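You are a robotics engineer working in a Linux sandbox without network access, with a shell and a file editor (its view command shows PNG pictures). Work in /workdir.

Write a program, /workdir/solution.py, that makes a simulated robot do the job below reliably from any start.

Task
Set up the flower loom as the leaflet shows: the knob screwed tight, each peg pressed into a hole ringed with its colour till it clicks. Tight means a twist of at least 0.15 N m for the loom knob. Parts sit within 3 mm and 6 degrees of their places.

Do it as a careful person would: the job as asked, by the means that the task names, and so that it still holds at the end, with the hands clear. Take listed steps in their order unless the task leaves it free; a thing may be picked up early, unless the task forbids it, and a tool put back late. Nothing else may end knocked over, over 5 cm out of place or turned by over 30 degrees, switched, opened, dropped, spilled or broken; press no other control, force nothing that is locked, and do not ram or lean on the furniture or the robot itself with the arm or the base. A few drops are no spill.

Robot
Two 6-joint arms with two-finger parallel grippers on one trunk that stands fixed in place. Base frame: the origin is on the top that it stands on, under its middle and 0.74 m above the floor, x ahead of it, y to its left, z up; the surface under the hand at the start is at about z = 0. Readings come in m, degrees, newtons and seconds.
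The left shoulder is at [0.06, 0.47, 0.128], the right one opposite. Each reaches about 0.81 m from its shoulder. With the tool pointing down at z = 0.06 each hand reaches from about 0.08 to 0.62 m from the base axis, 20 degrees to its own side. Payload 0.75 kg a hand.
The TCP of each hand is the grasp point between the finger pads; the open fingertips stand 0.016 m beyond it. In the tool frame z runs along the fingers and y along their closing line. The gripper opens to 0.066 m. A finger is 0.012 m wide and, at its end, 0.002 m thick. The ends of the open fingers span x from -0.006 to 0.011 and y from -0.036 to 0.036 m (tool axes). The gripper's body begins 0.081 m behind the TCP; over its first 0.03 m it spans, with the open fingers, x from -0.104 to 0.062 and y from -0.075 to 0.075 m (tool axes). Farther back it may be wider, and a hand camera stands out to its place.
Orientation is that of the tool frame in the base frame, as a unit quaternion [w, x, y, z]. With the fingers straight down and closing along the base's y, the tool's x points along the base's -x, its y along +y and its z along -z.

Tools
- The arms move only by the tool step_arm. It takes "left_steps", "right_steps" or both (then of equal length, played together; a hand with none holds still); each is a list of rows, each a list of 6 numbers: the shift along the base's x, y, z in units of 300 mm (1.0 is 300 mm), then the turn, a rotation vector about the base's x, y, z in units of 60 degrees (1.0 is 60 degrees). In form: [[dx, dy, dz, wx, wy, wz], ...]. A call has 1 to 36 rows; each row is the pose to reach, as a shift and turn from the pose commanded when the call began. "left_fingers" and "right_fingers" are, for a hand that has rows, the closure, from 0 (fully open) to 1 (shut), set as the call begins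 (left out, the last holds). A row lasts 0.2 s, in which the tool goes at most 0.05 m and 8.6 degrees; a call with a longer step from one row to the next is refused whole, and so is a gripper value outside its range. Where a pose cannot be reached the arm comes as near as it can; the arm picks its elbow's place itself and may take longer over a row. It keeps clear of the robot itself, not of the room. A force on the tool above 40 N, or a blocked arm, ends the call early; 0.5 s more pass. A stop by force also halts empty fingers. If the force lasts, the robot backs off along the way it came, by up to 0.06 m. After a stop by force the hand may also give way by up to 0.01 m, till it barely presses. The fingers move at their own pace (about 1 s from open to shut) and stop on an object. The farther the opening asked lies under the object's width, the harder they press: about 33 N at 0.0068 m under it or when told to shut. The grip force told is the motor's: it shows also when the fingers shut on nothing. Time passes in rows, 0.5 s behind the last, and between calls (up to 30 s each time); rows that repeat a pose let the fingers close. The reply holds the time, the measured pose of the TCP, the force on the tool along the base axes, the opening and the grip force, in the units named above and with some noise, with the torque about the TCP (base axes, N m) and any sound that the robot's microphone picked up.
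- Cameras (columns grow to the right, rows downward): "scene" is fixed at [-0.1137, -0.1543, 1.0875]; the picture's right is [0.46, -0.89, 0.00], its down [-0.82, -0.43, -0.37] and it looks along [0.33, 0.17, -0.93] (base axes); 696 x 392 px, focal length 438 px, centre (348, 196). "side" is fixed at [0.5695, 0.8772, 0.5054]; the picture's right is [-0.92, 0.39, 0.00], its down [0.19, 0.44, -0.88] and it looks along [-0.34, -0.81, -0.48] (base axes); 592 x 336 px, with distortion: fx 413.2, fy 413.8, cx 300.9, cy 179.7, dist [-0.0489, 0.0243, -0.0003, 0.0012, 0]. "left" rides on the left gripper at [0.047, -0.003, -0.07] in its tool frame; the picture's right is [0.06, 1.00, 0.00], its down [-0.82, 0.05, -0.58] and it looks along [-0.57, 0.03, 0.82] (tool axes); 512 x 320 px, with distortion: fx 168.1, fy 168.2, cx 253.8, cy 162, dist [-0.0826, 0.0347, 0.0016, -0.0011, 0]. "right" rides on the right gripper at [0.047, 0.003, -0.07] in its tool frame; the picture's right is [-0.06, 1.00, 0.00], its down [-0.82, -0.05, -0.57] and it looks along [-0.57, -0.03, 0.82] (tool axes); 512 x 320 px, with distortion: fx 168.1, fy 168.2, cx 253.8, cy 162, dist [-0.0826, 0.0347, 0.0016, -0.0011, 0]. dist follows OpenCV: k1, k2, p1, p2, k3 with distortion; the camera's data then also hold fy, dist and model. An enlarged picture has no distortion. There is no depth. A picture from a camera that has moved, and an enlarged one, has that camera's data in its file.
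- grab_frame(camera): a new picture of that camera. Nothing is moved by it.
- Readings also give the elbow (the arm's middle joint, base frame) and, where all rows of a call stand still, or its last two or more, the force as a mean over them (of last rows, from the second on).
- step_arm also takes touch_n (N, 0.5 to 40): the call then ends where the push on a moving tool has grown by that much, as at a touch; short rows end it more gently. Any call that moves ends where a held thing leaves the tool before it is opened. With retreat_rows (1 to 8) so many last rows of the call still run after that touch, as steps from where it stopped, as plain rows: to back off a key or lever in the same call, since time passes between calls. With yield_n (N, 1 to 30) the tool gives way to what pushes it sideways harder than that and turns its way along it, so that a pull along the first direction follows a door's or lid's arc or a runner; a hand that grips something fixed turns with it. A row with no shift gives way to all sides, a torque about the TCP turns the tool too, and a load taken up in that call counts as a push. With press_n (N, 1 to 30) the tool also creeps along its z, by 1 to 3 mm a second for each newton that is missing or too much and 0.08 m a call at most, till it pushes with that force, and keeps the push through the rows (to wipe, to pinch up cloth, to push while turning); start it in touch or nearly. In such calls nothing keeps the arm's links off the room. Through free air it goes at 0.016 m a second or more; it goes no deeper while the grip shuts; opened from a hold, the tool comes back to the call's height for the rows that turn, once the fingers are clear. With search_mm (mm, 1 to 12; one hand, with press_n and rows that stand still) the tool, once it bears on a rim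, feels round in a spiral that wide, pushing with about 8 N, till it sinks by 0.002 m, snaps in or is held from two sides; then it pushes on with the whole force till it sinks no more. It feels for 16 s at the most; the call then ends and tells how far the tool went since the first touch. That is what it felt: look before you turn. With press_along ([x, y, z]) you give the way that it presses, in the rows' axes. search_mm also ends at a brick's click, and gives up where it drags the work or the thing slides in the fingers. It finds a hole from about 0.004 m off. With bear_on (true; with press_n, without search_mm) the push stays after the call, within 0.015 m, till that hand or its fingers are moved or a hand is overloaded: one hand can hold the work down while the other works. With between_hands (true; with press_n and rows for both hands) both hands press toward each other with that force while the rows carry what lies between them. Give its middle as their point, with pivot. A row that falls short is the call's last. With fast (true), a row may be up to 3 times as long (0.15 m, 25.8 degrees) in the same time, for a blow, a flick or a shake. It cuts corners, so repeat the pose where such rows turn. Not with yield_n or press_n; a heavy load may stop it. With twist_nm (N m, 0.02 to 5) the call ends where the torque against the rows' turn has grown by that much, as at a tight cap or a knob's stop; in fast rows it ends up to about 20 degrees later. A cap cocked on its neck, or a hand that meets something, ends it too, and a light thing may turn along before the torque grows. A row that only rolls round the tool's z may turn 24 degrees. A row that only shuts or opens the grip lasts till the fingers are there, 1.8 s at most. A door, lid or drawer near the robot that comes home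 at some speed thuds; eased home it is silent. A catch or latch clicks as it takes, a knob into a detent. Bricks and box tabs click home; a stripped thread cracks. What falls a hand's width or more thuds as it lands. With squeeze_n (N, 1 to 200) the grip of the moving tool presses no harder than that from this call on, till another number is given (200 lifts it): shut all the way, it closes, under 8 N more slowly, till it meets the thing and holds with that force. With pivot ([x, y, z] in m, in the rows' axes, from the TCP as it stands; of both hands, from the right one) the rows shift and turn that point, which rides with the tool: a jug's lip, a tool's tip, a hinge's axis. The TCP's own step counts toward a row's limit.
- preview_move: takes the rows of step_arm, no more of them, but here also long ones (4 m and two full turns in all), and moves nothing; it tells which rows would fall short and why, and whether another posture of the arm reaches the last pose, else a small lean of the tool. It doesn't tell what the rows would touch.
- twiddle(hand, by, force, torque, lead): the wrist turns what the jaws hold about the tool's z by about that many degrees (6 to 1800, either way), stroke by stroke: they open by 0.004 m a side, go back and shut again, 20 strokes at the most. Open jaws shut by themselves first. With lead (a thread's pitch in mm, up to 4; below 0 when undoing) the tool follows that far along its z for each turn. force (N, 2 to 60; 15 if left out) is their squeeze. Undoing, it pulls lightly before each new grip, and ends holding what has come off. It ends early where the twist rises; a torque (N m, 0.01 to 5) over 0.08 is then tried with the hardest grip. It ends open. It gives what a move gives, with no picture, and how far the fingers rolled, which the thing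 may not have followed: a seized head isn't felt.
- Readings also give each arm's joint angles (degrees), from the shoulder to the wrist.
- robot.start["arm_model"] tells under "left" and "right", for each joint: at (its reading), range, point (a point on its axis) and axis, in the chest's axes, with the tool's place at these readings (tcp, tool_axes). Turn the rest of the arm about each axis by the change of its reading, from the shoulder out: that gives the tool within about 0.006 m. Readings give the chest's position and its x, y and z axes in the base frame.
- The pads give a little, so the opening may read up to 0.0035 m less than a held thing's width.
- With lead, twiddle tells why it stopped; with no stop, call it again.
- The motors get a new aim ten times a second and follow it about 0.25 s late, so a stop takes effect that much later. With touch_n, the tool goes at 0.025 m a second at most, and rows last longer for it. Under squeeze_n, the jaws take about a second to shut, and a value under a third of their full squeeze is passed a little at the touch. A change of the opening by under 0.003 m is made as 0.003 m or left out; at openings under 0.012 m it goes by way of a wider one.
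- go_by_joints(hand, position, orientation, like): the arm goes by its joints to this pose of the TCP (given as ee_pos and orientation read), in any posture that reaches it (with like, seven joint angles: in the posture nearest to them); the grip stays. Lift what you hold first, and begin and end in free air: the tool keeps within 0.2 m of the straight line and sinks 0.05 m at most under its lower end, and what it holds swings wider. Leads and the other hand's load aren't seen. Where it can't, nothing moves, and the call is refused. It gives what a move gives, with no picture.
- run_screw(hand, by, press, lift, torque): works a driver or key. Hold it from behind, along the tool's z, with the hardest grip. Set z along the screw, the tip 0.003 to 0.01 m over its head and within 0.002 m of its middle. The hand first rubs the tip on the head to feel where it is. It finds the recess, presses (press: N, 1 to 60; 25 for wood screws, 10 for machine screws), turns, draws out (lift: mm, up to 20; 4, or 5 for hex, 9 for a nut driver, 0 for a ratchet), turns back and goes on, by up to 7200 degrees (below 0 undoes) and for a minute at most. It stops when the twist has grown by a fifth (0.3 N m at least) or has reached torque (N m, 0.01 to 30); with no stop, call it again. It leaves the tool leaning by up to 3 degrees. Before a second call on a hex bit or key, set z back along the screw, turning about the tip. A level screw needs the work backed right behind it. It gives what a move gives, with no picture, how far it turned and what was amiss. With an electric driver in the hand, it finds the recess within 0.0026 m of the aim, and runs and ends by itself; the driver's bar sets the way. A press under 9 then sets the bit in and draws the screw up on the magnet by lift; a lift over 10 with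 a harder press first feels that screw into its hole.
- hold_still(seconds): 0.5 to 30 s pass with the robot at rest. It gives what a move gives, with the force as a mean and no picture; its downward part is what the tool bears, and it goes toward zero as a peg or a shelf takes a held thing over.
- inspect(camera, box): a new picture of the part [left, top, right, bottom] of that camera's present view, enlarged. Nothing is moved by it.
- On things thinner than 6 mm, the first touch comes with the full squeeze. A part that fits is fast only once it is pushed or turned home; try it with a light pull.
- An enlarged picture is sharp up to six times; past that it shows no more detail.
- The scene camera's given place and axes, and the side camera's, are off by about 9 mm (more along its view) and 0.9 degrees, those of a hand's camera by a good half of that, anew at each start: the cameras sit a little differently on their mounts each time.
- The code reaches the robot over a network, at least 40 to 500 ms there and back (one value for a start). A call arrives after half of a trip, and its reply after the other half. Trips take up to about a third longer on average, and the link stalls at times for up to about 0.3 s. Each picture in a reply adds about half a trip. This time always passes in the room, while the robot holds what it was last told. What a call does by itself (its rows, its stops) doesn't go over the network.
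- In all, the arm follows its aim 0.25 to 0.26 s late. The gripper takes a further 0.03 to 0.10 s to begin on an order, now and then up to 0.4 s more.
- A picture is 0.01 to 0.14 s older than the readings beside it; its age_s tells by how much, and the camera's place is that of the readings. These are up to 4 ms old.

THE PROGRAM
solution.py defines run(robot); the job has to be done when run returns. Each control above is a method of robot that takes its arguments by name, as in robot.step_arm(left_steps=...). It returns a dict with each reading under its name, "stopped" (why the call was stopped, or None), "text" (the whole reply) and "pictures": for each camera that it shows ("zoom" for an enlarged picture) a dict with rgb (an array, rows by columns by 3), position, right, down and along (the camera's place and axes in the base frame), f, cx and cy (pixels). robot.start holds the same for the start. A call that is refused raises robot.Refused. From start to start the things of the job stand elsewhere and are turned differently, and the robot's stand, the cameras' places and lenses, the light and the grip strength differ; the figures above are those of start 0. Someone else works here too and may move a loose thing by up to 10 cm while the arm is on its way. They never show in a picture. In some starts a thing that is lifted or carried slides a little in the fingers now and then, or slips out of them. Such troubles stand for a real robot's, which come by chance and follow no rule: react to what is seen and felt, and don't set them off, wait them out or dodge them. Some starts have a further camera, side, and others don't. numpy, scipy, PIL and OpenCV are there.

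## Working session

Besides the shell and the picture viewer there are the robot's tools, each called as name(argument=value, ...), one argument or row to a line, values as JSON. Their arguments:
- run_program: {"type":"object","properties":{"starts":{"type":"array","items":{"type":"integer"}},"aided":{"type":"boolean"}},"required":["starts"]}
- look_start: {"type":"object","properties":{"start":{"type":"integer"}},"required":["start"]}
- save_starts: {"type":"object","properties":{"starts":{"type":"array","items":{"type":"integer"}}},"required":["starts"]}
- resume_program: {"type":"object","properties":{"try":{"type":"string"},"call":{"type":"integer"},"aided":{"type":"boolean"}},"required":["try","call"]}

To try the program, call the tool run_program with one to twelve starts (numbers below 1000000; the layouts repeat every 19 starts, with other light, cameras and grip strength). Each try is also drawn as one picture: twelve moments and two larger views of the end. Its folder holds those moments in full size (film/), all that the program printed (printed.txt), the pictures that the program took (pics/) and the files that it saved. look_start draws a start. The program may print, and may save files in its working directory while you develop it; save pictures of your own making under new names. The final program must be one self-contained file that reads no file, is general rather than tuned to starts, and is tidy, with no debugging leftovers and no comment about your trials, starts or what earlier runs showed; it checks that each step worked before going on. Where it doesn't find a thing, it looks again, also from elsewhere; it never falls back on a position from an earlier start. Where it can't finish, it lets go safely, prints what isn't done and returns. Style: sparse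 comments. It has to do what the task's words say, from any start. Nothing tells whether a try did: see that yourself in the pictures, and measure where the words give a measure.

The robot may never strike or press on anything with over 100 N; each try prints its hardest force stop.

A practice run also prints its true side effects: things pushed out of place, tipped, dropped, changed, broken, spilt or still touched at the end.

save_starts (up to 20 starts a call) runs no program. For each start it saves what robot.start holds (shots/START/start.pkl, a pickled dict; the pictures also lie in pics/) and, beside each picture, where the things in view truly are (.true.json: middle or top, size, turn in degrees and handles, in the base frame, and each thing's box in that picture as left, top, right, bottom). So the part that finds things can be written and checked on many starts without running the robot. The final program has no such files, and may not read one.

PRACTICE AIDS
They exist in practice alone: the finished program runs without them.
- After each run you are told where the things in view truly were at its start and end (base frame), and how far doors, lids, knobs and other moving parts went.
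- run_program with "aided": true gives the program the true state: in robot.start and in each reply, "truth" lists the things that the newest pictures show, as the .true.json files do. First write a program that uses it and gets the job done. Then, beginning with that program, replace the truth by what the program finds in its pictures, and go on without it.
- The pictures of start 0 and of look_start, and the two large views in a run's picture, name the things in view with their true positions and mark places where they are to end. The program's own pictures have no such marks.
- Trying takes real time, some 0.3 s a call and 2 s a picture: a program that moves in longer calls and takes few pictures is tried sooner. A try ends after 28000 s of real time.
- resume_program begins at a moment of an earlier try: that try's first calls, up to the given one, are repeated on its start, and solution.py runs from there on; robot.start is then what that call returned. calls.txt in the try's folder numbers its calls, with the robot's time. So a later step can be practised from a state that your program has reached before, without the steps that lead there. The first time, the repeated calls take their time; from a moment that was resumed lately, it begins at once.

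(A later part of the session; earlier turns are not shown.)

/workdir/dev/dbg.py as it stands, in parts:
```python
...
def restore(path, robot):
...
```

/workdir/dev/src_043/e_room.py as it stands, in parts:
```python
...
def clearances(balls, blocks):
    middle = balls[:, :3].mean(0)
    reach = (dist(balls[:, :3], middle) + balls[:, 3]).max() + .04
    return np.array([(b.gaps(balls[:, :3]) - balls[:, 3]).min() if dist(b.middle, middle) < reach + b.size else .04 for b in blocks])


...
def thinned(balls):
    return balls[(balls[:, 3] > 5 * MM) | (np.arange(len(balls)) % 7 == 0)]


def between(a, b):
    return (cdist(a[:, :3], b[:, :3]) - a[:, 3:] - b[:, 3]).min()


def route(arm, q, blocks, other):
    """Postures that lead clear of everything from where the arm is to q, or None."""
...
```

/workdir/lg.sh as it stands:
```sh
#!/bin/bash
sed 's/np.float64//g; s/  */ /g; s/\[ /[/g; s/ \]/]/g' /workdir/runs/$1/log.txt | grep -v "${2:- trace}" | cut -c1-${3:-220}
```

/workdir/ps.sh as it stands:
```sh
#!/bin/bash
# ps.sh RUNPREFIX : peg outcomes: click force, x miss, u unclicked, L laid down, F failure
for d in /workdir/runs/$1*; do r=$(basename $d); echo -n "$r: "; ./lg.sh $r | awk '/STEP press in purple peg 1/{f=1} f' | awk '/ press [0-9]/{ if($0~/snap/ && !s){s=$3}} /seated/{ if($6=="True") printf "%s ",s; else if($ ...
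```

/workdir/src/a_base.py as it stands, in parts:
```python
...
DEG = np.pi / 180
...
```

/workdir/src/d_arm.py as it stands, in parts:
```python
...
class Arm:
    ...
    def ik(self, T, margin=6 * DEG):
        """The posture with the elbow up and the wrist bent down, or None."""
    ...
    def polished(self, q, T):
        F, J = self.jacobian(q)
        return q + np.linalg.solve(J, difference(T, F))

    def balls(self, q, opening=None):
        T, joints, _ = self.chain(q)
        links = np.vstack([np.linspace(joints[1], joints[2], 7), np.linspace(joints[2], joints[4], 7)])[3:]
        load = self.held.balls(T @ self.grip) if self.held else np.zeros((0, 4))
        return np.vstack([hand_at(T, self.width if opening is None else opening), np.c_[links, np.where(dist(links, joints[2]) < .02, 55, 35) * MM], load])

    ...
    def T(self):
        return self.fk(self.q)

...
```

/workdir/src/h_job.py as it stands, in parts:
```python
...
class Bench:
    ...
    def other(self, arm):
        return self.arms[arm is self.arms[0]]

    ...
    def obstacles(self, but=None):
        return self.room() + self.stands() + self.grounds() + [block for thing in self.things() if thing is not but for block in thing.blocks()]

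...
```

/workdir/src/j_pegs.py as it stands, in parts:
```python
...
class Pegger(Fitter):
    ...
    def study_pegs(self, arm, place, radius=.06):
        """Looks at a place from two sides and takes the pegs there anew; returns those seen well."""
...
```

```bash
cd /workdir; ./lg.sh 053_start40 | awk '/STEP put on the disc/{f=1} f' | head -90 | cut -c1-200
```

```text
 215.3 STEP put on the disc
 227.2 studied ring [316.1 -25.9 40.] 0.55 -71.64
 232.7 studied disc [446.7 -258.7 19.9] 0.42 -33.73
 243.2 take disc [-0.2 0.5 -0.7] width 28.9 [-0.3 0.3 0.2]
 245.4 in hand [-0.2 0.3 -0.3 0.1 -0.2 -0.1]
 250.4 in hand [-0. 0. -0. -0.1 -0. 0.]
 252.4 in hand [0. -0. 0. -0. 0. -0.]
 252.4 follow [0.2 0.4 0.2 0.5 -0. 0.]
 255.8 set_on 23.0 [0.2 0.6 26.6] [2.6 5.3 11.9] 
 256.9 set_on 19.14 [0.1 1.3 25.1] [1.8 4. 13.1] 
 258.1 set_on 15.29 [-0. 1.3 24.4] [0.3 3.1 15.8] 
 263.1 set_on 23.0 [-0. -0.2 23.] [0.3 -0.3 3.2] 
 264.3 set_on 19.14 [-0.1 -0.8 19.1] [-0.4 0. 2.6] 
 265.4 set_on 15.29 [-0.1 -0.8 19.] [-1.2 -1.4 9.8] 
 266.6 set_on 11.43 [-0. -0.8 18.6] [-2. -1.1 16.] 
 271.6 set_on 23.0 [0.4 0.3 25.5] [-1.4 0.7 2.7] 
 272.7 set_on 19.14 [-0. 0.7 25.] [0.5 2.3 8.2] 
 273.9 set_on 15.29 [-0. 0.7 24.9] [1.9 4.3 15.3] 
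 286.5 set_on 23.0 [0.5 1.2 25.3] [0.8 1. 7.9] 
 287.7 set_on 19.14 [0.5 1.1 25.3] [0.4 1.8 11.9] 
 297.5 set_on 23.0 [-0.5 1.1 24.9] [1.8 2.9 6.1] 
 298.7 set_on 19.14 [-0.5 1. 24.8] [-2.2 -2.8 10.1] 
 299.9 set_on 15.29 [-0.5 0.9 24.7] [-2.6 -1.7 13.7] 
 309.9 set_on 23.0 [-0.7 -0.2 23.] [-1.4 -3.8 2.5] 
 311.1 set_on 19.14 [0.1 -0.7 19.6] [0.2 -0.3 4.4] 
 312.3 set_on 15.29 [0. -0.9 18.7] [1. 2.7 12.] 
 313.5 set_on 11.43 [0.1 -0.9 18.5] [0.8 2.4 14.8] 
 318.4 set_on 23.0 [1.2 -1.6 27.2] [5.1 8.9 10.1] 
 319.6 set_on 19.14 [-0.7 -1.3 22.] [0.5 2.7 3.6] 
 320.8 set_on 15.29 [-1. -1.4 18.3] [1.1 2.6 3.2] 
 322.0 set_on 11.43 [-0.9 -1.4 17.7] [2.3 4.7 10.5] 
 323.8 FAILED Failed('the disc does not go into its place')
 337.7 released [-0.1 0.5 0.1] 
 342.2 STEP put on the disc
 348.5 studied ring [315.4 -27.5 39.8] 0.42 -71.94
 353.9 studied disc [446.7 -259.4 20.1] 0.36 -37.62
 364.4 take disc [-0.9 0.7 0.6] width 28.9 [-0.6 0.5 1.8]
 366.6 in hand [-0. 0.5 0.1 0.1 -0.1 -0.]
 371.6 in hand [0. -0. -0. -0. 0.1 -0.]
 373.6 in hand [-0. 0. 0. 0. -0. 0.]
 373.6 follow [0.1 -0.5 0.2 0.3 0.1 -0.]
 376.9 set_on 23.0 [0.3 0.4 23.5] [-0.5 1.7 3.4] 
 378.1 set_on 19.14 [0.1 0.5 16.9] [1. 3.2 2.9] 
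 379.3 set_on 15.29 [0.4 0.4 14.3] [-0.9 -0.5 2.8] 
 380.5 set_on 11.43 [0.4 0.4 11.5] [-0.1 1.2 4.2] 
 381.6 set_on 7.57 [0.3 0.7 10.8] [2.9 5.1 12.5] 
 382.8 set_on 3.71 [0.3 0.5 10.8] [1. 2.7 15.4] 
 393.1 set_on 23.0 [-0.2 -0.5 22.8] [2.3 4.3 1.5] 
 394.3 set_on 19.14 [-0.6 -0.5 20.1] [2.5 4.6 2.7] 
 395.5 set_on 15.29 [-0.4 -0.4 17.5] [3.5 4. 2.5] 
 396.6 set_on 11.43 [-0.7 -0.3 14.2] [1.2 1.4 3.6] 
 397.8 set_on 7.57 [-0.1 0.1 11.3] [3.6 3.5 5.2] 
 399.0 set_on 3.71 [0.1 -0.2 6.5] [2.8 2.4 4.3] 
 400.2 set_on -0.14 [-0.1 -0.3 2.7] [2.1 1.6 3.5] 
 401.4 set_on -4.0 [0.1 -0.1 0.4] [0.5 -0.3 5.3] 
 403.7 released [1. 0.6 0.1] 
 409.9 studied disc [315.3 -28.2 40.2] 0.66 -49.8
 409.9 seat [-0.2 -0.2 0.2 -0.6 -0.2 -0.4]
 409.9 saved disc call 255
 409.9 STEP put on the knob
 415.5 studied ring [315.5 -27.5 39.9] 0.7 -71.94
 415.5 studied disc [315.3 -28.2 40.3] 0.71 -49.85
 425.6 knob [335. -342.1 15.4] [0.5 -0.2 -100.] [225.7 225.7 129.2 127.9 137.1 141.2] 3.07
 425.6 holes [0.8 1. 1.7] []
 437.1 take knob [-1.3 1. -0.3] width 26.7 [-1.4 2. 0.4]
 446.0 follow [-0.2 0.3 0.1 0.5 -0.1 0.]
 451.7 press 2 [0.2 -0.6 -0.1] [-2.3 -2.4 2.6] 26.7 
 451.7 knob at [0.2 -0.6 -0.1]
 454.1 released [0.6 0.2 -0.2] 
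 455.9 saved knob call 281
 455.9 STEP screw the knob tight
 460.9 follow [-0.5 -0.8 -0.1 -0.1 0.1 0.2]
 468.6 follow [0.2 0.2 -0. -0.1 -0. -0.]
 472.7 shut [-2.3 -0.4 -1.] [0.8 3.4 3.3]
 479.7 stroke 1 27.5 [0. -3.4 -1.] 0.06
 488.1 follow [-1.2 -1.7 -0.1 -0. 0.2 0.1]
 491.4 shut [0.9 -0.1 -0.6] [-1.6 -2.3 0.1]
 498.4 stroke 2 27.8 [0.6 -0.4 -2.8] 0.05
 506.9 follow [0. 0.5 0.3 -0. -0. 0.1]
 512.9 shut [0. -0.6 -1.1] [3.1 4.5 2.]
 519.9 stroke 3 27.5 [-0.3 -2.5 -1.7] 0.03
 528.1 follow [-0.8 -1.7 -0.3 0. -0. -0.2]
 532.6 shut [-1. -0.3 0.9] [1.1 2.4 3.3]
 539.6 stroke 4 27.5 [0. -1. 0.7] 0.03
 548.0 follow [-0.2 -0.3 0.3 0.1 -0. -0.]
 551.3 shut [0.3 -0.6 0.5] [-1.6 -1.9 0.6]
 558.3 stroke 5 27.5 [0.7 -2.6 -1.] 0.05
 566.6 follow [-0.5 -0.6 -0.1 -0.1 0.1 -0.]
 571.1 shut [1.3 -0.4 0.5] [1.9 2.4 -0.9]
 578.1 stroke 6 27.5 [0.4 -0.4 -0.1] 0.02
```

```bash
cd /workdir; cat src/c_parts.py; cat src/f_calib.py
```

```text
# ---------------------------------------------------------------- the parts

RIM = 8.5 * MM
PLATE, PLATE_TOP, WHEEL_TOP, STUD_TOP = 98 * MM, 28 * MM, 42 * MM, 70 * MM


class Rims:
    """Holes with coloured rims, in the plane z = 0."""

    def __init__(self, holes, tints):
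        self.holes, self.tints = np.array(holes), np.array(tints)

    def spot(self, view, T, reach):
        """The whole rims that show near where this pose puts them, as (hole numbers, pixels)."""
        holes, index, px = apply(T, self.holes), [], []
        for colour in sorted(set(self.tints)):
            for *middle, size in view.rims(colour):
                away = np.where(self.tints == colour, dist(view.project(holes), middle), np.inf)
                scale = view.scale(holes[away.argmin()])
                if away.min() < reach * scale and .7 < size / scale / (2 * RIM) < 1.8:
                    index.append(away.argmin())
                    px.append(middle)
        return np.array(index, int), np.array(px)

    def misses(self, T, view, index, px):
        """How far, in mm, the rims were seen from where this pose puts them."""
        holes = apply(T, self.holes[index])
        return ((view.project(holes) - px) / view.scale(holes.mean(0)) / MM).ravel()

    def landings(self, T, eye, rays, colour):
        """For rays at rims of one colour: where each lands, from the nearest hole, and that hole's number."""
        eye, rays = apply(inv(T), eye), rays @ T[:3, :3]
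        points, own = eye - rays * eye[2] / rays[:, 2:], np.flatnonzero(self.tints == colour)
        index = own[cdist(points, self.holes[own]).argmin(1)]
        return (points - self.holes[index])[:, :2], index

    def gaps(self, T, outlines):
        return np.concatenate([dist(self.landings(T, *outline)[0], 0) - RIM for outline in outlines])

    def trace(self, T, views, give, reach):
        """Fits the pose to all that shows of the rims' edges; returns it and the share seen of each rim."""
        start, give, scales = T, np.array(give), np.repeat([MM, .01], 3)
        edges = [(*view.outline(view.mask(colour), 1 - view.hidden, 3000), colour) for view in views for colour in sorted(set(self.tints))]
        whole = [(view, *found) for view in views for found in [self.spot(view, T, reach)] if len(found[0])]
        few = sum(len(index) for _, index, _ in whole) < 3
        steps = np.linspace(-reach, reach, 2 * int(reach / (1.5 * MM)) + 1)
        guesses = [np.array([a, b, 0, 0, 0, 0]) for a in steps for b in steps if few]
        if whole:
            misses = lambda x: np.concatenate([self.misses(nudged(start, x), *sighting) for sighting in whole] + [.15 * x / give])
            guesses.append(least_squares(misses, np.zeros(6), x_scale=give, loss='soft_l1', f_scale=.3).x)
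        sparse = [(eye, rays[::len(rays) // 250 + 1], colour) for eye, rays, colour in edges]
        x = max(guesses, key=lambda x: np.exp(-(self.gaps(nudged(start, x), sparse) / MM) ** 2).sum())
        for band in (2.2 * MM, MM):
            outlines = []
            for eye, rays, colour in edges:
                rays = rays[np.abs(self.gaps(nudged(start, x), [(eye, rays, colour)])) < band]
                outlines.append((eye, rays[::len(rays) // 200 + 1], colour))

            def misses(x):
                gaps = self.gaps(nudged(start, x), outlines) / (band / 3)
                return np.r_[.3 * gaps / np.hypot(1, gaps), x / give]

            x, _ = solve(misses, x, scales, 12)
        seen = np.zeros((len(self.holes), 12), bool)
        for outline in outlines:
            points, index = self.landings(nudged(start, x), *outline)
            on = np.abs(dist(points, 0) - RIM) < .5 * MM
            seen[index[on], (np.arctan2(*points[on].T) // (np.pi / 6)).astype(int) % 12] = True
        note('   trace', sum(len(w[1]) for w in whole), seen.sum(1))
        return nudged(start, x), seen.mean(1)


class Wheel(Rims):
    """The ring or the disc. Its frame lies in its top face, with x through a hole of the first colour."""

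    def __init__(self, name, colours, circle, turn, tubes):
        super().__init__(polar(circle, np.arange(8) * np.pi / 4), colours * 4)
        self.name, self.colours, self.circle, self.turn = name, colours, circle, turn
        self.tubes = np.array(tubes) * MM
        self.radius = self.tubes[0, 0]
        self.balls = np.c_[polar(circle, np.arange(24) * np.pi / 12, -7 * MM), [13 * MM] * 24]

    def middle(self, T):
        return T[:3, 3]

    def cover(self, view, T):
        return view.hull(apply(T, np.vstack([polar(r, np.arange(24) * np.pi / 12, z) for r, *ends, _ in self.tubes for z in ends])))

    def match(self, view, z, yaw=0.):
        """The wheel's pose, taken as level at height z, and its rims as (hole numbers, pixels)."""
        rims = np.array([(k, *r) for k, colour in enumerate(self.colours) for r in view.rims(colour)]).reshape(-1, 4)
        places = view.on_plane(rims[:, 1:3], z)
        sizes = np.array([r[3] / view.scale(p) / (2 * RIM) for r, p in zip(rims, places)])
        keep = (sizes > .7) & (sizes < 1.8)
        kind, px, xy = rims[keep, 0].astype(int), rims[keep, 1:3], places[keep] @ [1, 1j, 0]
        model = self.holes @ [1, 1j, 0]
        best = (2, None, None)
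        for i, j in itertools.combinations(range(len(xy)), 2):
            for k in range(kind[j], 8, 2):
                if k == kind[i]:
                    continue
                turn = (xy[j] - xy[i]) / (model[k] - model[kind[i]])
                if abs(abs(turn) - 1) > .15:
                    continue
                gaps = np.abs(xy[:, None] - xy[i] - turn * (model - model[kind[i]]))
                gaps[kind[:, None] != np.arange(8) % 2] = 1
                misses = gaps.min(1) / (.15 * self.circle)
                quality = np.clip(1 - misses ** 2, 0, 1).sum()
                if quality > best[0] + 1e-6:
                    best = (quality, misses < 1, gaps.argmin(1))
        if best[0] < 2.5:
            return None
        xy, px, index = xy[best[1]], px[best[1]], best[2][best[1]]
        turn = np.angle(np.vdot(model[index] - model[index].mean(), xy - xy.mean()))
        middle = xy.mean() - np.exp(1j * turn) * model[index].mean()
        quarters = int(np.round(wrap(turn - yaw) / (np.pi / 2)))
        return flat(middle.real, middle.imag, z, turn - quarters * np.pi / 2), (index + 2 * quarters) % 8, px


RING = Wheel('ring', ('teal', 'yellow'), 75 * MM, 0, [(88, -14, 0, 62)])
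DISC = Wheel('disc', ('purple', 'red'), 43 * MM, 22.5 * DEG, [(56, -14, 0, 0), (15, 0, 16, 0)])


class Solid:
    """A turned part, given by its outline (mm along z from the top, mm of radius)."""

    CELL, PAD = .2 * MM, 30 * MM

    def __init__(self, name, outline, tubes):
        self.name, self.outline, self.tubes = name, np.array(outline) * MM, np.array(tubes) * MM
        self.length, self.radius = self.outline.max(0)
        shape = np.round((self.outline.max(0) + [2 * self.PAD, self.PAD]) / self.CELL).astype(int)
        cells = np.moveaxis(np.indices(shape), 0, -1) * self.CELL - [self.PAD, 0]
        corners = np.vstack([[0, 0], self.outline, [self.length, 0]])
        self.depth = np.min([dist(cells, a + np.clip((cells - a) @ (b - a) / ((b - a) @ (b - a)), 0, 1)[..., None] * (b - a))
                             for a, b in zip(corners, corners[1:])], 0)
        self.depth[cells[..., 1] < np.interp(cells[..., 0], *self.outline.T, left=-1, right=-1)] *= -1
        self.balls = np.array([(0, 0, s, self.radius) for s in np.linspace(self.radius, self.length - self.radius, 7)])

    def middle(self, T):
        return T[:3, 3] + T[:3, 2] * self.length / 2

    def at(self, middle, axis):
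        axis = unit(axis)
        return pose(axes(UP if abs(axis[2]) < .9 else [1, 0, 0], axis), middle - axis * self.length / 2)

    def gaps(self, T, eye, rays):
        """How far each ray passes from the surface; below 0 where it cuts the part."""
        eye, rays = apply(inv(T), eye), rays @ T[:3, :3]
        reach = np.hypot(self.length / 2, self.radius)
        t = rays @ (UP * self.length / 2 - eye)
        for span in (np.linspace(-reach, reach, 31), np.linspace(-reach, reach, 13) / 18):
            x, y, z = (eye[k] + (t[:, None] + span) * rays[:, k:k + 1] for k in range(3))
            depth = ndimage.map_coordinates(self.depth, [(z + self.PAD) / self.CELL, np.hypot(x, y) / self.CELL], order=1, mode='nearest')
            t = t + span[depth.argmin(1)]
        return depth.min(1)

    def cover(self, view, T):
        """The pixels that the part takes up."""
        rings = [apply(T, polar(r, np.arange(16) * np.pi / 8, s)) for s, r in self.outline]
        return np.bitwise_or.reduce([view.hull(np.vstack(pair)) for pair in zip(rings, rings[1:])])

    def slid(self, T, view, mask, reach):
        """The pose moved across the line of sight to where the part covers the mask best."""
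        scale, cover = view.scale(self.middle(T)), self.cover(view, T)
        pattern, pad = np.float32(2 * cover) - grown(cover, 1.5 * MM * scale), int(reach * scale)
        fit = cv2.matchTemplate(np.float32(np.pad(mask & ~view.hidden, pad)), pattern, cv2.TM_CCORR)
        return shifted(T, view.T[:3, :2] @ (np.array(cv2.minMaxLoc(fit)[3]) - pad) / scale)

    def fit(self, T, outlines, give, coarse=True):
        """Moves the part till it touches the rays of the outlines, given as (eye, rays)."""
        middle = self.middle(T)

        def posed(x):
            R = T[:3, :3] @ rot([x[3], x[4], 0])
            return pose(R, middle + x[:3] - R[:, 2] * self.length / 2)

        def misses(x, scale):
            gaps = np.concatenate([self.gaps(posed(x), eye, rays) for eye, rays in outlines]) / scale
            return np.r_[np.sign(gaps) * np.sqrt(np.log1p(gaps ** 2)) if scale > MM else gaps / np.hypot(1, gaps), x / give]

        x = np.zeros(5)
        for scale in [2 * MM] * coarse + [.6 * MM]:
            x, _ = solve(lambda x: misses(x, scale), x, np.repeat([MM, .04], [3, 2]), 12)
        return posed(x)

    def overlap(self, T, shots, margin=0.):
        """The share that the part and, up to a margin round it, the masks have in common; shots are (view, mask)."""
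        both = either = 0
        for view, mask in shots:
            cover, scale = self.cover(view, T), view.scale(self.middle(T))
            both += (cover & mask & ~view.hidden).sum() / scale ** 2
            either += ((cover | mask & grown(cover, margin * scale)) & ~view.hidden).sum() / scale ** 2
        return both / (either + (5 * MM) ** 2)

    def trace(self, T, shots, give, reaches=(7 * MM, 2.5 * MM)):
        """Fits the part to the edges of the masks near it; returns its pose and overlap."""
        count = 40 + 120 // max(1, len(shots))
        for reach in reaches:
            outlines = [view.outline(mask, grown(self.cover(view, T), reach * view.scale(self.middle(T))), count) for view, mask in shots]
            outlines = [(eye, rays) for eye, rays in outlines if len(rays) > 8]
            if not outlines:
                return T, 0.
            T = self.fit(T, outlines, np.array(give), reach > 3 * MM)
        return T, self.overlap(T, shots)


PEG = Solid('peg', [(0, 3.9), (2.6, 5.9), (6.5, 5.9), (8.7, 4.4), (32.7, 4.4), (35.2, 6), (36.9, 6), (37, 2.9), (47, 2.9), (48, 1.8)],
            [(6, 0, 8, 0), (4.4, 0, 48, 0), (6, 34, 37, 0)])
KNOB = Solid('knob', [(0, 12.5), (4, 13.7), (16, 13.7), (20, 12.5)], [(14, 0, 20, 0)])
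COLOURS = ('purple', 'red', 'teal', 'yellow')


class Thing:
    """A part on the table, on the loom or in a hand."""

    def __init__(self, part, T, colour=None):
        self.part, self.T, self.colour = part, T, colour
        self.visits, self.tried, self.presses, self.clicked = 0, [], 0, False

    def inherit(self, things):
        """Takes over the attempts made at a thing that was seen in the same place before."""
        for other in things:
            if other.colour == self.colour and dist(other.middle, self.middle) < .015:
                self.visits, self.tried, self.presses, self.clicked = other.visits, other.tried, other.presses, other.clicked

    @property
    def middle(self):
        return self.part.middle(self.T)

    def balls(self, T=None):
        return np.c_[apply(self.T if T is None else T, self.part.balls[:, :3]), self.part.balls[:, 3]]

    def blocks(self):
        return [tube(self.T, *size) for size in self.part.tubes]


# ---------------------------------------------------------------- calibration

CORNER = np.array([8.5, 0, 15.5]) * MM


def fingertips(views):
    """The pixels of the two open fingers' inner tip corners, from pictures of one box with changing background."""
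    lightest = np.max([v.score('light') / np.percentile(v.score('light'), 75) for v in views], 0)
    mask = cv2.morphologyEx((lightest < .56).astype(np.uint8), cv2.MORPH_OPEN, np.ones((3, 3)))
    count, labels, stats, middles = cv2.connectedComponentsWithStats(mask)
    if count < 3:
        return None
    corners = []
    for side, label in zip((-1, 1), sorted(1 + np.argsort(stats[1:, 4])[-2:], key=lambda k: middles[k, 0])):
        rows, columns = np.nonzero(labels == label)
        k = (rows + side * columns * .8).argmin()
        corners.append((columns[k], rows[k]))
    return np.array(corners, float)


def calibrate(arms, wheels, sightings, tips):
    """Fits joint offsets, camera mounts and the wheels' poses to the rims and fingertips seen; returns the misses."""
    start = dict(wheels)
    give = np.r_[np.tile([.05] * 6 + [5 * MM] * 3 + [.008] * 3, len(arms)), np.tile([.03, .03, .03, .03, .1], len(wheels))]

    def misses(x):
        parts = iter(np.split(x, np.cumsum([6, 6] * len(arms) + [5] * len(wheels))))
        for arm in arms:
            arm.offset, mount = next(parts), next(parts)
            arm.mount = nudged(arm.given_mount, mount)
        for wheel in wheels:
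            wheels[wheel] = nudged(start[wheel], np.insert(next(parts), 2, 0))
        out = [wheel.misses(wheels[wheel], view.arm.placed(view), index, px) for wheel, view, index, px in sightings]
        for view, width, px in tips:
            view.T = view.arm.mount
            out.append(((view.project(CORNER + np.outer([-.5, .5], [0, width, 0])) - px) / view.scale(CORNER) / MM).ravel())
        return out

    x = np.zeros(len(give))
    for loss, scale in (('soft_l1', 1), ('cauchy', .5)):
        x = least_squares(lambda x: np.r_[np.concatenate(misses(x)), .2 * x / give], x, x_scale=give, loss=loss,
                          f_scale=scale, max_nfev=40).x
    return np.array([np.median(np.abs(m)) for m in misses(x)[:len(sightings)]])
```

```bash
cd /workdir; for r in runs/050* runs/053* runs/043*; do echo $r; ./lg.sh $(basename $r) | awk '/STEP put on the disc/{f=1} /STEP put on the knob/{f=0} f' | grep set_on | awk '{gsub(/[\[\]]/,""); printf "%s:%s(%s) ", $3, $6, $9} END{print ""}'; done
```

```text
runs/050_start48
23.0:27.2(2.4) 23.0:23.7(2.6) 16.0:17.8(3.6) 9.0:11.2(3.5) 2.0:3.1(3.) -4.0:0.2(8.9) 
runs/050_start51
23.0:22.6(3.) 16.0:19.1(3.5) 23.0:27.3(3.2) 23.0:25.4(11.7) 16.0:25.1(16.5) 23.0:23.8(3.) 16.0:17.2(3.6) 9.0:14.3(9.2) 23.0:23.5(3.8) 16.0:16.(3.3) 9.0:13.1(7.8) 23.0:27.(8.4) 23.0:26.6(13.4) 23.0:26.8(6.1) 23.0:23.(3.) 16.0:16.3(3.5) 9.0:9.5(2.8) 2.0:2.3(2.6) -4.0:-0.2(7.4) 
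runs/050_start55
23.0:23.5(2.) 16.0:15.2(1.8) 9.0:9.8(2.4) 2.0:2.8(3.6) -4.0:-0.2(11.3) 
runs/050_start57
23.0:24.9(0.2) 16.0:18.3(3.6) 9.0:12.7(4.7) 23.0:24.2(3.4) 16.0:18.4(3.) 9.0:12.(3.4) 23.0:26.(4.8) 16.0:18.3(3.3) 9.0:11.(2.7) 2.0:4.5(3.) -4.0:0.2(5.3) 
runs/050_start62
23.0:22.3(1.1) 16.0:17.9(3.2) 9.0:9.7(3.6) 2.0:2.3(4.2) -4.0:-0.5(12.5) 
runs/050_start66
23.0:25.7(-0.8) 16.0:17.7(3.) 9.0:11.2(2.8) 2.0:4.8(3.8) -4.0:-0.4(3.9) 
runs/053_start39
23.0:19.4(2.2) 19.14:17.8(2.7) 15.29:14.2(3.) 11.43:11.3(3.4) 7.57:7.1(3.9) 3.71:3.6(3.5) -0.14:0.(5.4) -4.0:-0.3(11.1) 
runs/053_start40
23.0:26.6(11.9) 19.14:25.1(13.1) 15.29:24.4(15.8) 23.0:23.(3.2) 19.14:19.1(2.6) 15.29:19.(9.8) 11.43:18.6(16.) 23.0:25.5(2.7) 19.14:25.(8.2) 15.29:24.9(15.3) 23.0:25.3(7.9) 19.14:25.3(11.9) 23.0:24.9(6.1) 19.14:24.8(10.1) 15.29:24.7(13.7) 23.0:23.(2.5) 19.14:19.6(4.4) 15.29:18.7(12.) 11.43:18.5(14.8) 23.0:27.2(10.1) 19.14:22.(3.6) 15.29:18.3(3.2) 11.43:17.7(10.5) 23.0:23.5(3.4) 19.14:16.9(2.9) 15.29:14.3(2.8) 11.43:11.5(4.2) 7.57:10.8(12.5) 3.71:10.8(15.4) 23.0:22.8(1.5) 19.14:20.1(2.7) 15.29:17.5(2.5) 11.43:14.2(3.6) 7.57:11.3(5.2) 3.71:6.5(4.3) -0.14:2.7(3.5) -4.0:0.4(5.3) 
runs/053_start41
23.0:22.8(3.1) 19.14:19.7(3.9) 15.29:15.5(2.8) 11.43:11.(4.3) 7.57:10.7(10.7) 3.71:4.2(3.8) -0.14:0.3(4.) -4.0:-0.8(11.2) 
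runs/053_start42
23.0:23.(2.6) 19.14:19.4(2.8) 15.29:15.3(3.9) 11.43:11.1(2.1) 7.57:7.8(3.9) 3.71:3.4(3.8) -0.14:0.2(5.8) -4.0:0.1(12.2) 
runs/053_start44
23.0:23.6(2.7) 19.14:19.9(2.6) 15.29:16.1(3.4) 11.43:11.9(2.9) 7.57:8.9(3.) 3.71:4.5(3.) -0.14:0.5(5.) -4.0:0.(11.5) 
runs/053_start45
23.0:23.5(2.5) 19.14:19.5(2.7) 15.29:15.7(2.4) 11.43:11.7(2.1) 7.57:7.9(3.4) 3.71:3.9(2.7) -0.14:0.5(3.7) -4.0:0.1(10.2) 
runs/043_start20
23.0:23.1(4.) 16.0:16.9(2.6) 9.0:9.4(3.2) 2.0:2.5(2.6) -4.0:0.(10.3) 
runs/043_start22
23.0:23.2(3.8) 16.0:15.9(2.9) 9.0:9.4(2.7) 2.0:2.2(3.9) -4.0:0.5(14.4) 
runs/043_start23
23.0:22.(2.5) 16.0:16.5(2.2) 9.0:10.8(6.4) 2.0:2.9(3.5) -4.0:-0.(11.7) 
runs/043_start25
23.0:24.5(2.6) 16.0:16.7(2.9) 9.0:10.5(2.7) 2.0:3.1(2.8) -4.0:-0.(9.8) 
runs/043_start26
23.0:26.2(3.4) 23.0:29.1(8.7) 23.0:25.9(-1.1) 16.0:21.8(4.8) 23.0:25.5(2.6) 16.0:19.8(8.2) 23.0:24.7(2.2) 16.0:17.7(6.9) 9.0:14.7(11.7) 23.0:29.8(12.7) 23.0:26.3(10.2) 23.0:26.(7.3) 16.0:16.8(4.1) 9.0:10.7(5.8) 2.0:4.3(5.) -4.0:-0.7(9.) 
runs/043_start27
23.0:27.(6.) 23.0:24.(2.3) 16.0:17.8(2.8) 9.0:10.1(3.3) 2.0:2.9(3.4) -4.0:-0.(11.1) 
```

```bash
cd /workdir; ./ps.sh 053; ./ps.sh 050; ./lg.sh 053_start45 | grep -B22 -A3 "no way" | cut -c1-200
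```

```text
053_start39: 7 xxx7 xxx7 7 FFF4 xx7 L4 FFFF
053_start40: 4 4 x4 4 4 7 x10 4 7 4 L7 xxx10 4 L7 4 7 
053_start41: 4 L7 7 7 L7 u u (P)4 LLL4 4 7 4 u (P)4 7 7 L7 
053_start42: 7 7 L7 10 13 4 4 x10 4 L7 7 x10 4 x7 4 4 
053_start44: 7 x10 x7 7 7 L7 7 x7 4 L4 x7 4 7 7 7 L7 
053_start45: 7 7 LF7 F7 7 4 7 4 7 7 xxx10 4 4 7 x4 7 
050_start48: 7 4 L4 7 7 x7 7 7 7 10 10 7 L4 4 F4 7 
050_start51: u (P)4 4 7 7 7 7 7 L7 7 F7 L7 4 L4 7 F7 
050_start55: 7 7 4 7 7 4 4 4 4 4 7 L7 4 7 L4 7 
050_start57: 7 L7 7 7 L7 7 4 7 7 7 7 u (P)4 L7 7 L10 
050_start62: L7 4 7 4 7 4 Fx4 4 L7 x7 4 L10 L7 4 L4 u (P)
050_start66: 7 7 4 7 7 7 4 4 4 10 7 7 10 4 Lx7 F4 
 815.7 taker sees [1.1 5.1 -0.6] [-4.7 0.5 99.9]
 820.3 taker sees [-0.5 -0.2 0.9] [0.2 0.3 100.]
 833.4 take peg [0.7 -1.5 0.4] width 10.5 [-1.5 -0.3 0.6]
 837.3 peg in hand left [4.4 -0.1 6.9] [26. 0.7 96.6] -> [4.4 -0.1 7.6] [26.9 1.3 96.3] across 0.38
 841.0 follow [1.4 3. -3.5 -0.4 -0.3 1.5]
 844.0 follow [0.4 0. -0.2 0. -0. 0.]
 844.0 peg in hand left [4.6 -0.1 7.2] [26.9 1.3 96.3] -> [3.8 -0.1 8.7] [27.8 1.4 96.] across 0.14
 848.9 feel [-0. -0.1 8.7] [0.3 0.7 5.2] 
 851.6 press 2 [0.5 -0.2 -0.7] [2.5 -4.4 6.6] 10.5 
 851.6 at 5.07
 854.5 press 4 [0.5 0.2 -0.1] [0.8 -2.1 6.] 10.5 
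 854.5 at 1.92
 857.7 press 7 [-0.5 1.2 0.1] [-0.4 -0.8 10.3] 10.5 heard: snap
 860.2 press 7 [-0.5 0.9 0.] [-0.1 -1. 11.9] 10.5 heard: snap
 860.2 seated disc 2 True True
 863.2 released [-0. 0.2 -0.1] heard: snap
 865.4 saved purple2 call 363
 865.4 STEP press in purple peg 3
 875.1 pegs purple [104.1 -133.5 9.1] [8. -99.7 0.1] before 1
 893.9 pegs purple [103.9 -134.4 7.5] [11.9 -96.8 -22.1] teal [224.6 -202.4 9.] [-83. -50.8 23.] before 2
 893.9 saved purple3_893 call 371
 893.9 STEP press in purple peg 3
 909.1 FAILED Failed('no way for the right hand to [0.1 -0.1 0.1]')
 924.2 STEP press in purple peg 3
 931.5 pegs purple [165.2 211.7 5.8] [-47.7 87.9 0.7] before 1
 931.5 plan purple shaft 24.0 2.89 [7.6 40. 39.8 0.2 15.1] tool z [12. -22.2 -96.8]
 940.0 hover [-0.6 0.7 -0.1] [-47.8 87.8 -1.6]
 949.7 take peg [0.2 -0.2 -1.2] width 8.4 [0.8 -0.4 -1.1]
 964.3 peg in hand left [23.2 0. 17.3] [-96.4 -0.1 -26.7] -> [22.8 0.3 17.7] [-96.9 -1.5 -24.7] across 0.11
 969.7 taker sees [-2.3 -3.8 -1.2] [-2.7 1.1 100.]
 974.1 taker sees [3. 1.9 -5.4] [-0.6 -0.7 100.]
 980.2 take peg [1.2 0.9 0.1] width 10.2 [0.5 -0.7 0.3]
 984.1 peg in hand right [2.5 -0. 7.2] [26. 0.1 96.6] -> [1.7 0.3 7.7] [26.2 0.6 96.5] across 0.65
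 988.7 follow [-1.9 -2.4 3.9 0.3 0.2 -1.5]
 991.5 follow [0.1 -0.1 0. 0. -0. -0.1]
 991.5 peg in hand right [1.9 0.4 7.2] [26.2 0.6 96.5] -> [1.8 0.4 7.7] [25.9 -0.1 96.6] across 0.21
 996.1 feel [0.1 1. 8.2] [0.8 2.4 6.5] 
 998.8 press 2 [-0.3 0.6 0.3] [5.2 7.4 9.1] 10.5 
 998.8 at 5.53
1001.7 press 4 [-0.1 0.4 1.5] [-2.7 -4.5 6.8] 10.5 
1001.7 at 4.03
1004.7 press 7 [-0.1 0.1 -1.] [-0.2 0.6 9.6] 10.5 heard: snap
1007.3 press 7 [-0.5 -0.6 -0.] [3.8 6. 15.] 10.5 heard: snap
1007.3 seated disc 6 True True
1010.6 released [1. -0.5 0.7] heard: snap
1012.7 saved purple3 call 415
1012.7 STEP press in purple peg 4
1012.7 FAILED Failed('no way for the right hand to [0. -0.2 0.1]')
1037.0 STEP press in purple peg 4
1045.1 pegs purple [103.5 -133.8 8.5] [7.7 -99.7 -0.1] before 1
1045.1 plan purple shaft 24.0 4.0 [7.6 40. 40. 1.5 21.3] tool z [-0. 0.1 -100.]
```

```bash
cd /workdir/dev; cat off.py | head -60; ls ../runs/053_start45 | head -50
```

```text
import sys,glob,pickle,types
src=''.join(open(f).read() for f in sorted(glob.glob('/workdir/src/*.py')))
exec(compile(src,'/workdir/solution.py','exec'),globals())
from PIL import Image
exec(open('/workdir/dev/dbg.py').read(),globals())
def note(*a): print(*[np.round(x,2) if isinstance(x,(float,np.floating)) else x for x in a])
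np.set_printoptions(suppress=True,linewidth=200,precision=2)
def arms_of(start):
    r=types.SimpleNamespace(start=start); return {h:Arm(r,h) for h in('left','right')}
def vload(d,A=None):
    a=A[d['arm']] if A and d['arm'] else None
    return View(d,d['T'],a,d['q'])
def M(ims,f,c,scale=1):
    ims=[cv2.resize(i,None,fx=scale,fy=scale,interpolation=cv2.INTER_AREA) for i in ims]
    h=max(i.shape[0] for i in ims); w=max(i.shape[1] for i in ims)
    ims=[np.pad(i,((0,h-i.shape[0]),(0,w-i.shape[1]),(0,0))) for i in ims]
    while len(ims)%c: ims.append(ims[0]*0)
    Image.fromarray(np.vstack([np.hstack(ims[k:k+c]) for k in range(0,len(ims),c)])).save('/workdir/v/'+f+'.png')
import json,os
def shots_of(run):
    fs=sorted(glob.glob(f'/workdir/runs/{run}/pics/*_zoom.png'),key=lambda f:int(os.path.basename(f).split('_')[0]))
    ts=[float(l.split()[1]) for l in open(f'/workdir/runs/{run}/calls.txt') if 'inspect' in l]
    return list(zip(ts[-len(fs):],fs))
def load_view(J,f):
    d=json.load(open(f[:-4]+'.json')); d['rgb']=np.array(Image.open(f).convert('RGB'))
    C=camera_pose(d); best=None
    arm=[a for a in J.arms if a.name==d.get('camera',d.get('of',''))]
    for a in arm or J.arms:
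        T=C@inv(a.given_mount); q=a.ik(T,0)
        if q is None: continue
        for _ in range(3): q=a.polished(q,T)
        c=a.side*T[1,3]
        if best is None or c>best[0]: best=(c,a,q)
    _,a,q=best
    v=View(d,a.fk(q+a.offset)@a.mount,a,q); v.balance(a.tint); return v
def times(run,pat):
    return [float(l.split()[0]) for l in open(f'/workdir/runs/{run}/log.txt') if pat in l]
def draw(im,v,pts,c,closed=True):
    cv2.polylines(im,[np.round(v.project(pts)*8).astype(np.int32)],closed,c,1,cv2.LINE_AA,3)
calls.txt
check_the_pegs.pkl
disc.pkl
film
film.png
knob.pkl
log.txt
look_round_174.pkl
pics
printed.txt
purple1.pkl
purple2.pkl
purple3.pkl
purple3_893.pkl
purple4.pkl
red1.pkl
red2.pkl
red3.pkl
red4.pkl
ring.pkl
screw_the_knob_tight.pkl
solution.py
teal1.pkl
teal2.pkl
teal3.pkl
teal4.pkl
yellow1.pkl
yellow2.pkl
yellow3.pkl
yellow4.pkl
```

```bash
cd /workdir/dev; cat > t_noway.py <<'E'
from off import *
for name in ('purple3','purple3_893'):
    J=restore(f'/workdir/runs/053_start45/{name}.pkl',None)
    L,R=J.arms
    print(name,'parked',L.parked,R.parked,L.T[:3,3],R.T[:3,3], np.degrees(R.q))
    class Stop(Exception): pass
    def move(arm,T,**o):
        q=arm.ik(T,margin=2*DEG); other=J.other(arm)
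        print(' to',T[:3,3],np.degrees(q),'between',between(thinned(arm.balls(q)), thinned(other.balls(other.q))))
        B=J.obstacles()
        print(' route',route(arm,arm.polished(q,T),B,other) is not None)
        oth=thinned(other.balls(other.q))
        for s in np.linspace(0,1,11):
            p=arm.goal+(q-arm.goal)*s; b=thinned(arm.balls(p)); c=clearances(b,B)
            print('  ',round(s,1),c.argmin(),round(c.min()*1e3,1),round(between(b,oth)*1e3))
        raise Stop
    J.move=move
    try: J.study_pegs(R,np.array([.104,-.1335,.009]))
    except Stop: pass
E
python3 t_noway.py
```

```text
purple3 parked False False [0.29 0.14 0.17] [ 0.4  -0.02  0.12] [52.64 33.04 63.07  0.19 69.25 -0.43]
 to [ 0.04 -0.16  0.07] [114.55  -1.94 131.46 -42.2   55.61 -78.47] between 0.3631669867387857
 route False
   0.0 73 29.0 111
   0.1 67 20.4 80
   0.2 67 30.4 52
   0.3 34 40.0 69
   0.4 9 33.7 118
   0.5 8 -6.8 147
   0.6 8 -50.9 187
   0.7 9 -64.5 231
   0.8 9 -52.2 280
   0.9 9 -28.1 331
   1.0 9 20.9 363
purple3_893 parked False False [0.33 0.04 0.12] [ 0.21 -0.21  0.15] [ 46.92  -5.53 113.54  19.75  79.63 -30.35]
 to [ 0.04 -0.16  0.07] [114.55  -1.94 131.46 -42.2   55.61 -78.47] between 0.27043583029996643
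 route True
   0.0 4 40.0 101
   0.1 4 40.0 104
   0.2 4 40.0 112
   0.3 4 40.0 138
   0.4 9 11.5 149
   0.5 9 -8.8 157
   0.6 9 0.9 168
   0.7 9 -3.3 190
   0.8 9 4.2 223
   0.9 9 -0.7 246
   1.0 9 20.9 270
```

```bash
cd /workdir; ./lg.sh 053_start39 | awk '/STEP press in purple peg 2/{f=1} /STEP press in purple peg 4/{f=0} f' | grep -v " at \| trace" | cut -c1-170
```

```text
 860.4 STEP press in purple peg 2
 868.0 pegs purple [82.7 202.5 5.1] [95.7 -29. -0.5] before 1
 868.0 plan purple shaft 24.0 4.0 [7.6 40. 40. 1.5 40.] tool z [-0.5 0.2 -100.]
 874.6 hover [0.9 0.4 -0.] [95.8 -28.6 -1.8]
 883.5 take peg [-0.3 -0.9 -0.4] width 7.8 [-0.6 0.9 -0.1]
 892.6 peg in hand left [24.1 0. 10.5] [-100. -0.2 0.2] -> [24.4 0.3 10.2] [-100. -0.5 0.4] across 0.28
 898.1 taker sees [-0.4 -1.1 -5.1] [-2.9 2.1 99.9]
 902.6 taker sees [1.3 0.5 -2.3] [-0.2 -0.5 100.]
 908.6 take peg [-0. -0.2 -0.2] width 10.7 [-1.4 0.1 0.1]
 912.6 peg in hand right [4.3 -0. 7.4] [26.7 0.2 96.4] -> [3.8 0.6 8.2] [27.4 -0.2 96.2] across 0.64
 916.7 follow [-1.6 -0.6 2.8 0. 0.4 -0.6]
 919.6 follow [0.1 0.2 0.3 0.2 0.2 0.]
 919.6 peg in hand right [4. 0.6 7.5] [27.4 -0.2 96.2] -> [2.5 0.7 10.3] [29. -0.4 95.7] across 0.05
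 927.8 feel [0.8 2.2 10.3] [0.6 2.5 11.1] 
 927.8 seated disc 6 False False
 931.1 follow [0.1 -0.2 0.2 0. 0. 0.]
 931.1 peg in hand right [3.3 0.6 8.3] [29. -0.4 95.7] -> [2.1 0.7 10.8] [32.8 -0.3 94.5] across 0.19
 939.1 feel [1.7 1.4 9.9] [-0.2 0.8 8.1] 
 941.8 press 2 [1.3 1.7 2.9] [3.2 7.6 11.6] 10.7 
 941.8 seated disc 6 False False
 945.0 follow [0. 0.2 0.1 0. -0. -0.]
 945.0 peg in hand right [2.9 0.6 9.] [32.8 -0.3 94.5] -> [2.3 0.7 10.2] [31.8 -0.7 94.8] across 0.19
 953.1 feel [0.7 1.2 9.1] [0.5 2.4 9.1] 
 955.9 press 2 [0.7 1.4 3.] [2.5 5.3 9.2] 10.7 
 958.6 press 4 [0.1 0.5 3.1] [0. 1. 11.9] 10.7 
 958.6 seated disc 6 False False
 961.9 follow [-0.1 -0. -0.2 -0. 0. 0.]
 961.9 peg in hand right [2.7 0.7 9.4] [31.8 -0.7 94.8] -> [2.4 0.7 10.] [28.9 -0.6 95.7] across 0.08
 966.7 feel [-1.2 -0. 7.1] [1.6 3.3 4.9] 
 969.4 press 2 [-1.4 0. -1.2] [0. -0.1 6.1] 10.7 
 972.3 press 4 [-1.5 -0.5 -0.4] [-1. -1.9 6.3] 10.7 
 975.1 press 7 [-1.6 -1.4 -1.9] [0.2 -1.6 8.4] 10.7 heard: snap
 977.6 press 7 [-1.5 -1. -2.] [2. 4. 10.] 10.7 heard: snap
 977.6 seated disc 6 True True
 980.6 released [0.3 0.5 -0.1] heard: snap
 982.7 saved purple2 call 423
 982.7 STEP press in purple peg 3
 990.5 pegs purple [123. -325.1 6.1] [99.2 -12.6 -3.] before 1
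 990.5 plan purple shaft 14.0 0.76 [2.6 40. 24.3 0.1 8.6] tool z [-31. -16.3 -93.7]
 996.4 hover [0.3 -0.7 -0.] [99. -13.4 -3.1]
1010.0 take peg [-0.6 -1.3 -4.2] width 7.8 [-0.8 -0.9 -4.5]
1018.9 peg in hand right [24.3 0. 21.9] [-96.6 -0. -25.8] -> [21.9 0.7 24.1] [-95. 0.2 -31.2] across 1.58
1025.6 taker sees [0.9 3.7 0.5] [0.9 0.1 100.]
1030.0 taker sees [0.8 0.2 -0.9] [-0.6 0.2 100.]
1042.9 take peg [-0.1 2.1 0.9] width 10.7 [-1. 1.1 1.1]
1046.9 peg in hand left [4. 0.1 6.4] [26.6 -0.5 96.4] -> [2.5 0.1 8.7] [27.9 -0.4 96.] across 0.24
1051.2 follow [1.3 0.5 -3.1 -0.3 -0.6 0.5]
1054.2 follow [0.2 0. -0.2 0.1 0. -0.]
1054.2 peg in hand left [3.2 0. 6.9] [27.9 -0.4 96.] -> [2.4 0.2 8.9] [27.8 -0.6 96.1] across 0.31
1062.4 feel [1.4 -4.5 12.1] [3.2 -5.1 11.3] 
1062.4 seated disc 2 False False
1065.6 follow [0.2 0. 0.2 0. -0. -0.]
1065.6 peg in hand left [2.9 0.1 7.5] [27.8 -0.6 96.1] -> [2.1 0.2 9.3] [34.8 -0.4 93.8] across 0.11
1070.8 feel [1.4 -3. 11.4] [0.6 -2.5 8.] 
1070.8 seated disc 2 False False
1074.1 follow [-0. -0.1 0.1 -0. 0. 0.]
1074.1 peg in hand left [2.6 0.1 8.] [34.8 -0.4 93.8] -> [2.6 0.2 8.4] [35.4 -0.5 93.5] across 0.16
1079.1 feel [1. -2.2 11.3] [0.8 -2.6 9.1] 
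1079.1 seated disc 2 False False
1082.3 follow [-0.1 0.1 0. 0. 0. 0.]
1082.3 peg in hand left [2.6 0.1 8.2] [35.4 -0.5 93.5] -> [2.6 0.1 8.3] [37.2 -0.4 92.8] across 0.03
1087.2 feel [0.7 0.7 8.6] [0.7 1.1 4.8] 
1089.9 press 2 [0.7 0.4 0.1] [2.5 -1.3 7.4] 10.7 
1092.9 press 4 [0.1 0.6 1.4] [-2.1 3.9 6.7] 10.7 
1095.8 press 7 [-0.5 1.2 -0.9] [2.9 -4.2 9.9] 10.7 heard: snap
1098.5 press 7 [-0.4 0.7 -0.2] [1.2 -0.2 9.3] 10.7 heard: snap
1098.5 seated disc 2 True True
1101.5 released [0. -0.4 -0.] heard: snap
1103.7 saved purple3 call 484
```

```bash
cd /workdir; cat dev/pk.py; for r in 053_start40 053_start45; do ./lg.sh $r | grep -v " at \| trace" | awk '/STEP/{buf=""; n=0} {buf=buf"\n"$0} /seated.*False False/{n++} /saved/{if(n>=3) print buf}' | awk '/peg in hand/{f=1} f' | tail -42 | cut -c1-170; done
```

```text
import sys
from off import *
# pk.py cols scale RUN:t,t,t ...
ims=[]
for a in sys.argv[3:]:
    run,ts=a.split(':'); S=shots_of(run)
    for t in ts.split(','):
        if '-' in t: sel=[s for s in S if float(t.split('-')[0])<=s[0]<=float(t.split('-')[1])]
        else: sel=[min(S,key=lambda s:abs(s[0]-float(t)))]
        for s,f in sel:
            im=np.array(Image.open(f).convert('RGB')); cv2.putText(im,f'{run[4:]} {s}',(5,15),0,.5,(255,255,0)); ims.append(im)
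M(ims,'a',int(sys.argv[1]),float(sys.argv[2]))
1604.6 peg in hand right [22.4 -0. 9.7] [-100. 0. -0.5] -> [22.8 0. 10.3] [-100. 0.2 -1.2] across 0.5
1610.5 taker sees [0.7 1.1 -0.2] [-2.1 1.3 100.]
1613.7 taker sees [-0.2 -0.1 0.5] [0.3 0.3 100.]
1619.9 take peg [0.4 0.3 0.5] width 10.5 [-1.5 0.6 0.6]
1623.1 peg in hand left [4.5 -0. 6.9] [26.1 0. 96.5] -> [4.1 -0.4 6.9] [26.6 -0.4 96.4] across 0.48
1626.6 follow [-0.5 0.9 -0.6 0.2 -0.1 0.7]
1628.8 follow [0.1 0.1 0.3 -0. -0.1 -0.1]
1628.8 peg in hand left [4.1 -0.4 6.8] [26.6 -0.4 96.4] -> [4. -0.5 7.1] [26.3 0.3 96.5] across 0.11
1637.3 feel [0.3 -1.6 10.4] [2.6 -3.1 7.3] 
1637.3 seated ring 2 False False
1640.1 follow [0. 0. 0.2 0. 0.2 0.3]
1640.1 peg in hand left [4.1 -0.5 6.9] [26.3 0.3 96.5] -> [3.9 -0.5 7.1] [29.5 1.2 95.5] across 0.0
1643.8 feel [2.3 -1. 11.1] [-1.9 2.3 5.] 
1643.8 seated ring 2 False False
1646.5 follow [-0.2 -0.3 -0. 0. -0. -0.]
1646.5 peg in hand left [4. -0.5 6.9] [29.5 1.2 95.5] -> [3.8 -0.5 7.2] [33.9 0.8 94.1] across 0.02
1650.2 feel [2.8 -2.6 11.] [3.4 -4.6 8.4] 
1650.2 seated ring 2 False False
1652.8 follow [-0.1 0.2 0. 0. 0. 0.]
1652.8 peg in hand left [3.9 -0.5 7.] [33.9 0.8 94.1] -> [3.7 -0.5 7.2] [40.5 0.9 91.4] across 0.05
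1656.4 feel [0.2 -1.1 9.5] [-0.2 1.2 4.3] 
1658.8 press 2 [-0.5 -0. 0.2] [0.7 -1.1 4.9] 10.5 
1661.4 press 4 [-0.9 0.7 1.2] [-1.3 0.5 8.6] 10.5 
1664.0 press 7 [-1.2 1.2 -0.7] [-3.9 3.7 8.9] 10.5 
1666.5 press 10 [-1.2 1.2 0.2] [3.9 -7.9 16.5] 10.5 heard: snap
1668.7 press 10 [-1.3 1.3 0.1] [1.7 -2.3 12.8] 10.5 heard: snap
1668.7 seated ring 2 True True
1671.1 released [0.1 0. -0.1] heard: snap
1672.9 saved teal4 call 932
1665.3 peg in hand right [23.9 -0.1 10.5] [-100. 0.5 0.3] -> [24.4 0.1 11.2] [-100. 0.8 0.] across 0.81
1669.0 taker sees [0.4 4.7 0.9] [-4. 0. 99.9]
1673.4 taker sees [-0.5 -0.2 0.9] [0.2 0.2 100.]
1683.5 take peg [-0. -0.7 -0.8] width 10.5 [-1.9 0.1 -0.8]
1687.4 peg in hand left [4.8 0. 8.2] [26.5 -0.2 96.4] -> [4.7 -0.1 9.4] [27.1 -0.3 96.3] across 0.55
1692.1 follow [-0.6 0.3 -0.2 -0.1 0.1 -0.2]
1695.1 follow [0.6 -0.6 0.1 0. 0. 0.4]
1695.1 peg in hand left [5. -0.1 8.7] [27.1 -0.3 96.3] -> [4.7 -0.1 9.5] [26.8 0.1 96.3] across 0.16
1700.0 feel [-0.6 -1.5 11.] [-2.1 1.8 7.6] 
1700.0 seated ring 2 False False
1703.3 follow [0.1 -0.2 -0. -0. -0.1 0.]
1703.3 peg in hand left [5. -0.1 9.] [26.8 0.1 96.3] -> [4.5 -0.1 9.9] [28.5 0.4 95.8] across 0.12
1708.2 feel [0.3 -1.2 10.3] [1.5 -1.9 9.5] 
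1708.2 seated ring 2 False False
1711.4 follow [-0.1 0. -0.1 0. 0. -0.1]
1711.4 peg in hand left [4.8 -0.1 9.2] [28.5 0.4 95.8] -> [5.1 -0.1 8.9] [33.9 1.4 94.1] across 0.06
1719.6 feel [1.6 -0.8 11.5] [-5.3 7. 5.3] 
1719.6 seated ring 2 False False
1723.0 follow [-0.1 -0.2 0.2 -0. 0. 0.]
1723.0 peg in hand left [5. -0.1 9.1] [33.9 1.4 94.1] -> [5.1 -0. 8.9] [35.1 1.1 93.6] across 0.06
1728.3 feel [0.7 -0.6 9.1] [1.3 -0.9 5.] 
1731.0 press 2 [0.1 -0.5 1.2] [3.2 -3.5 7.] 10.5 
1733.8 press 4 [-0.7 0.6 1.1] [0.8 -1.2 8.8] 10.5 
1736.8 press 7 [-1.4 1.2 1.3] [4. -4.6 14.8] 10.5 
1739.8 press 10 [-1.8 1.4 -0.7] [4.7 -5.2 13.9] 10.5 heard: snap
1742.3 press 10 [-1.8 1.4 -0.] [1.3 -2.2 16.] 10.5 heard: snap
1742.3 seated ring 2 True True
1745.4 released [0.7 -0. -0.2] heard: snap
1747.6 saved teal3 call 746
```

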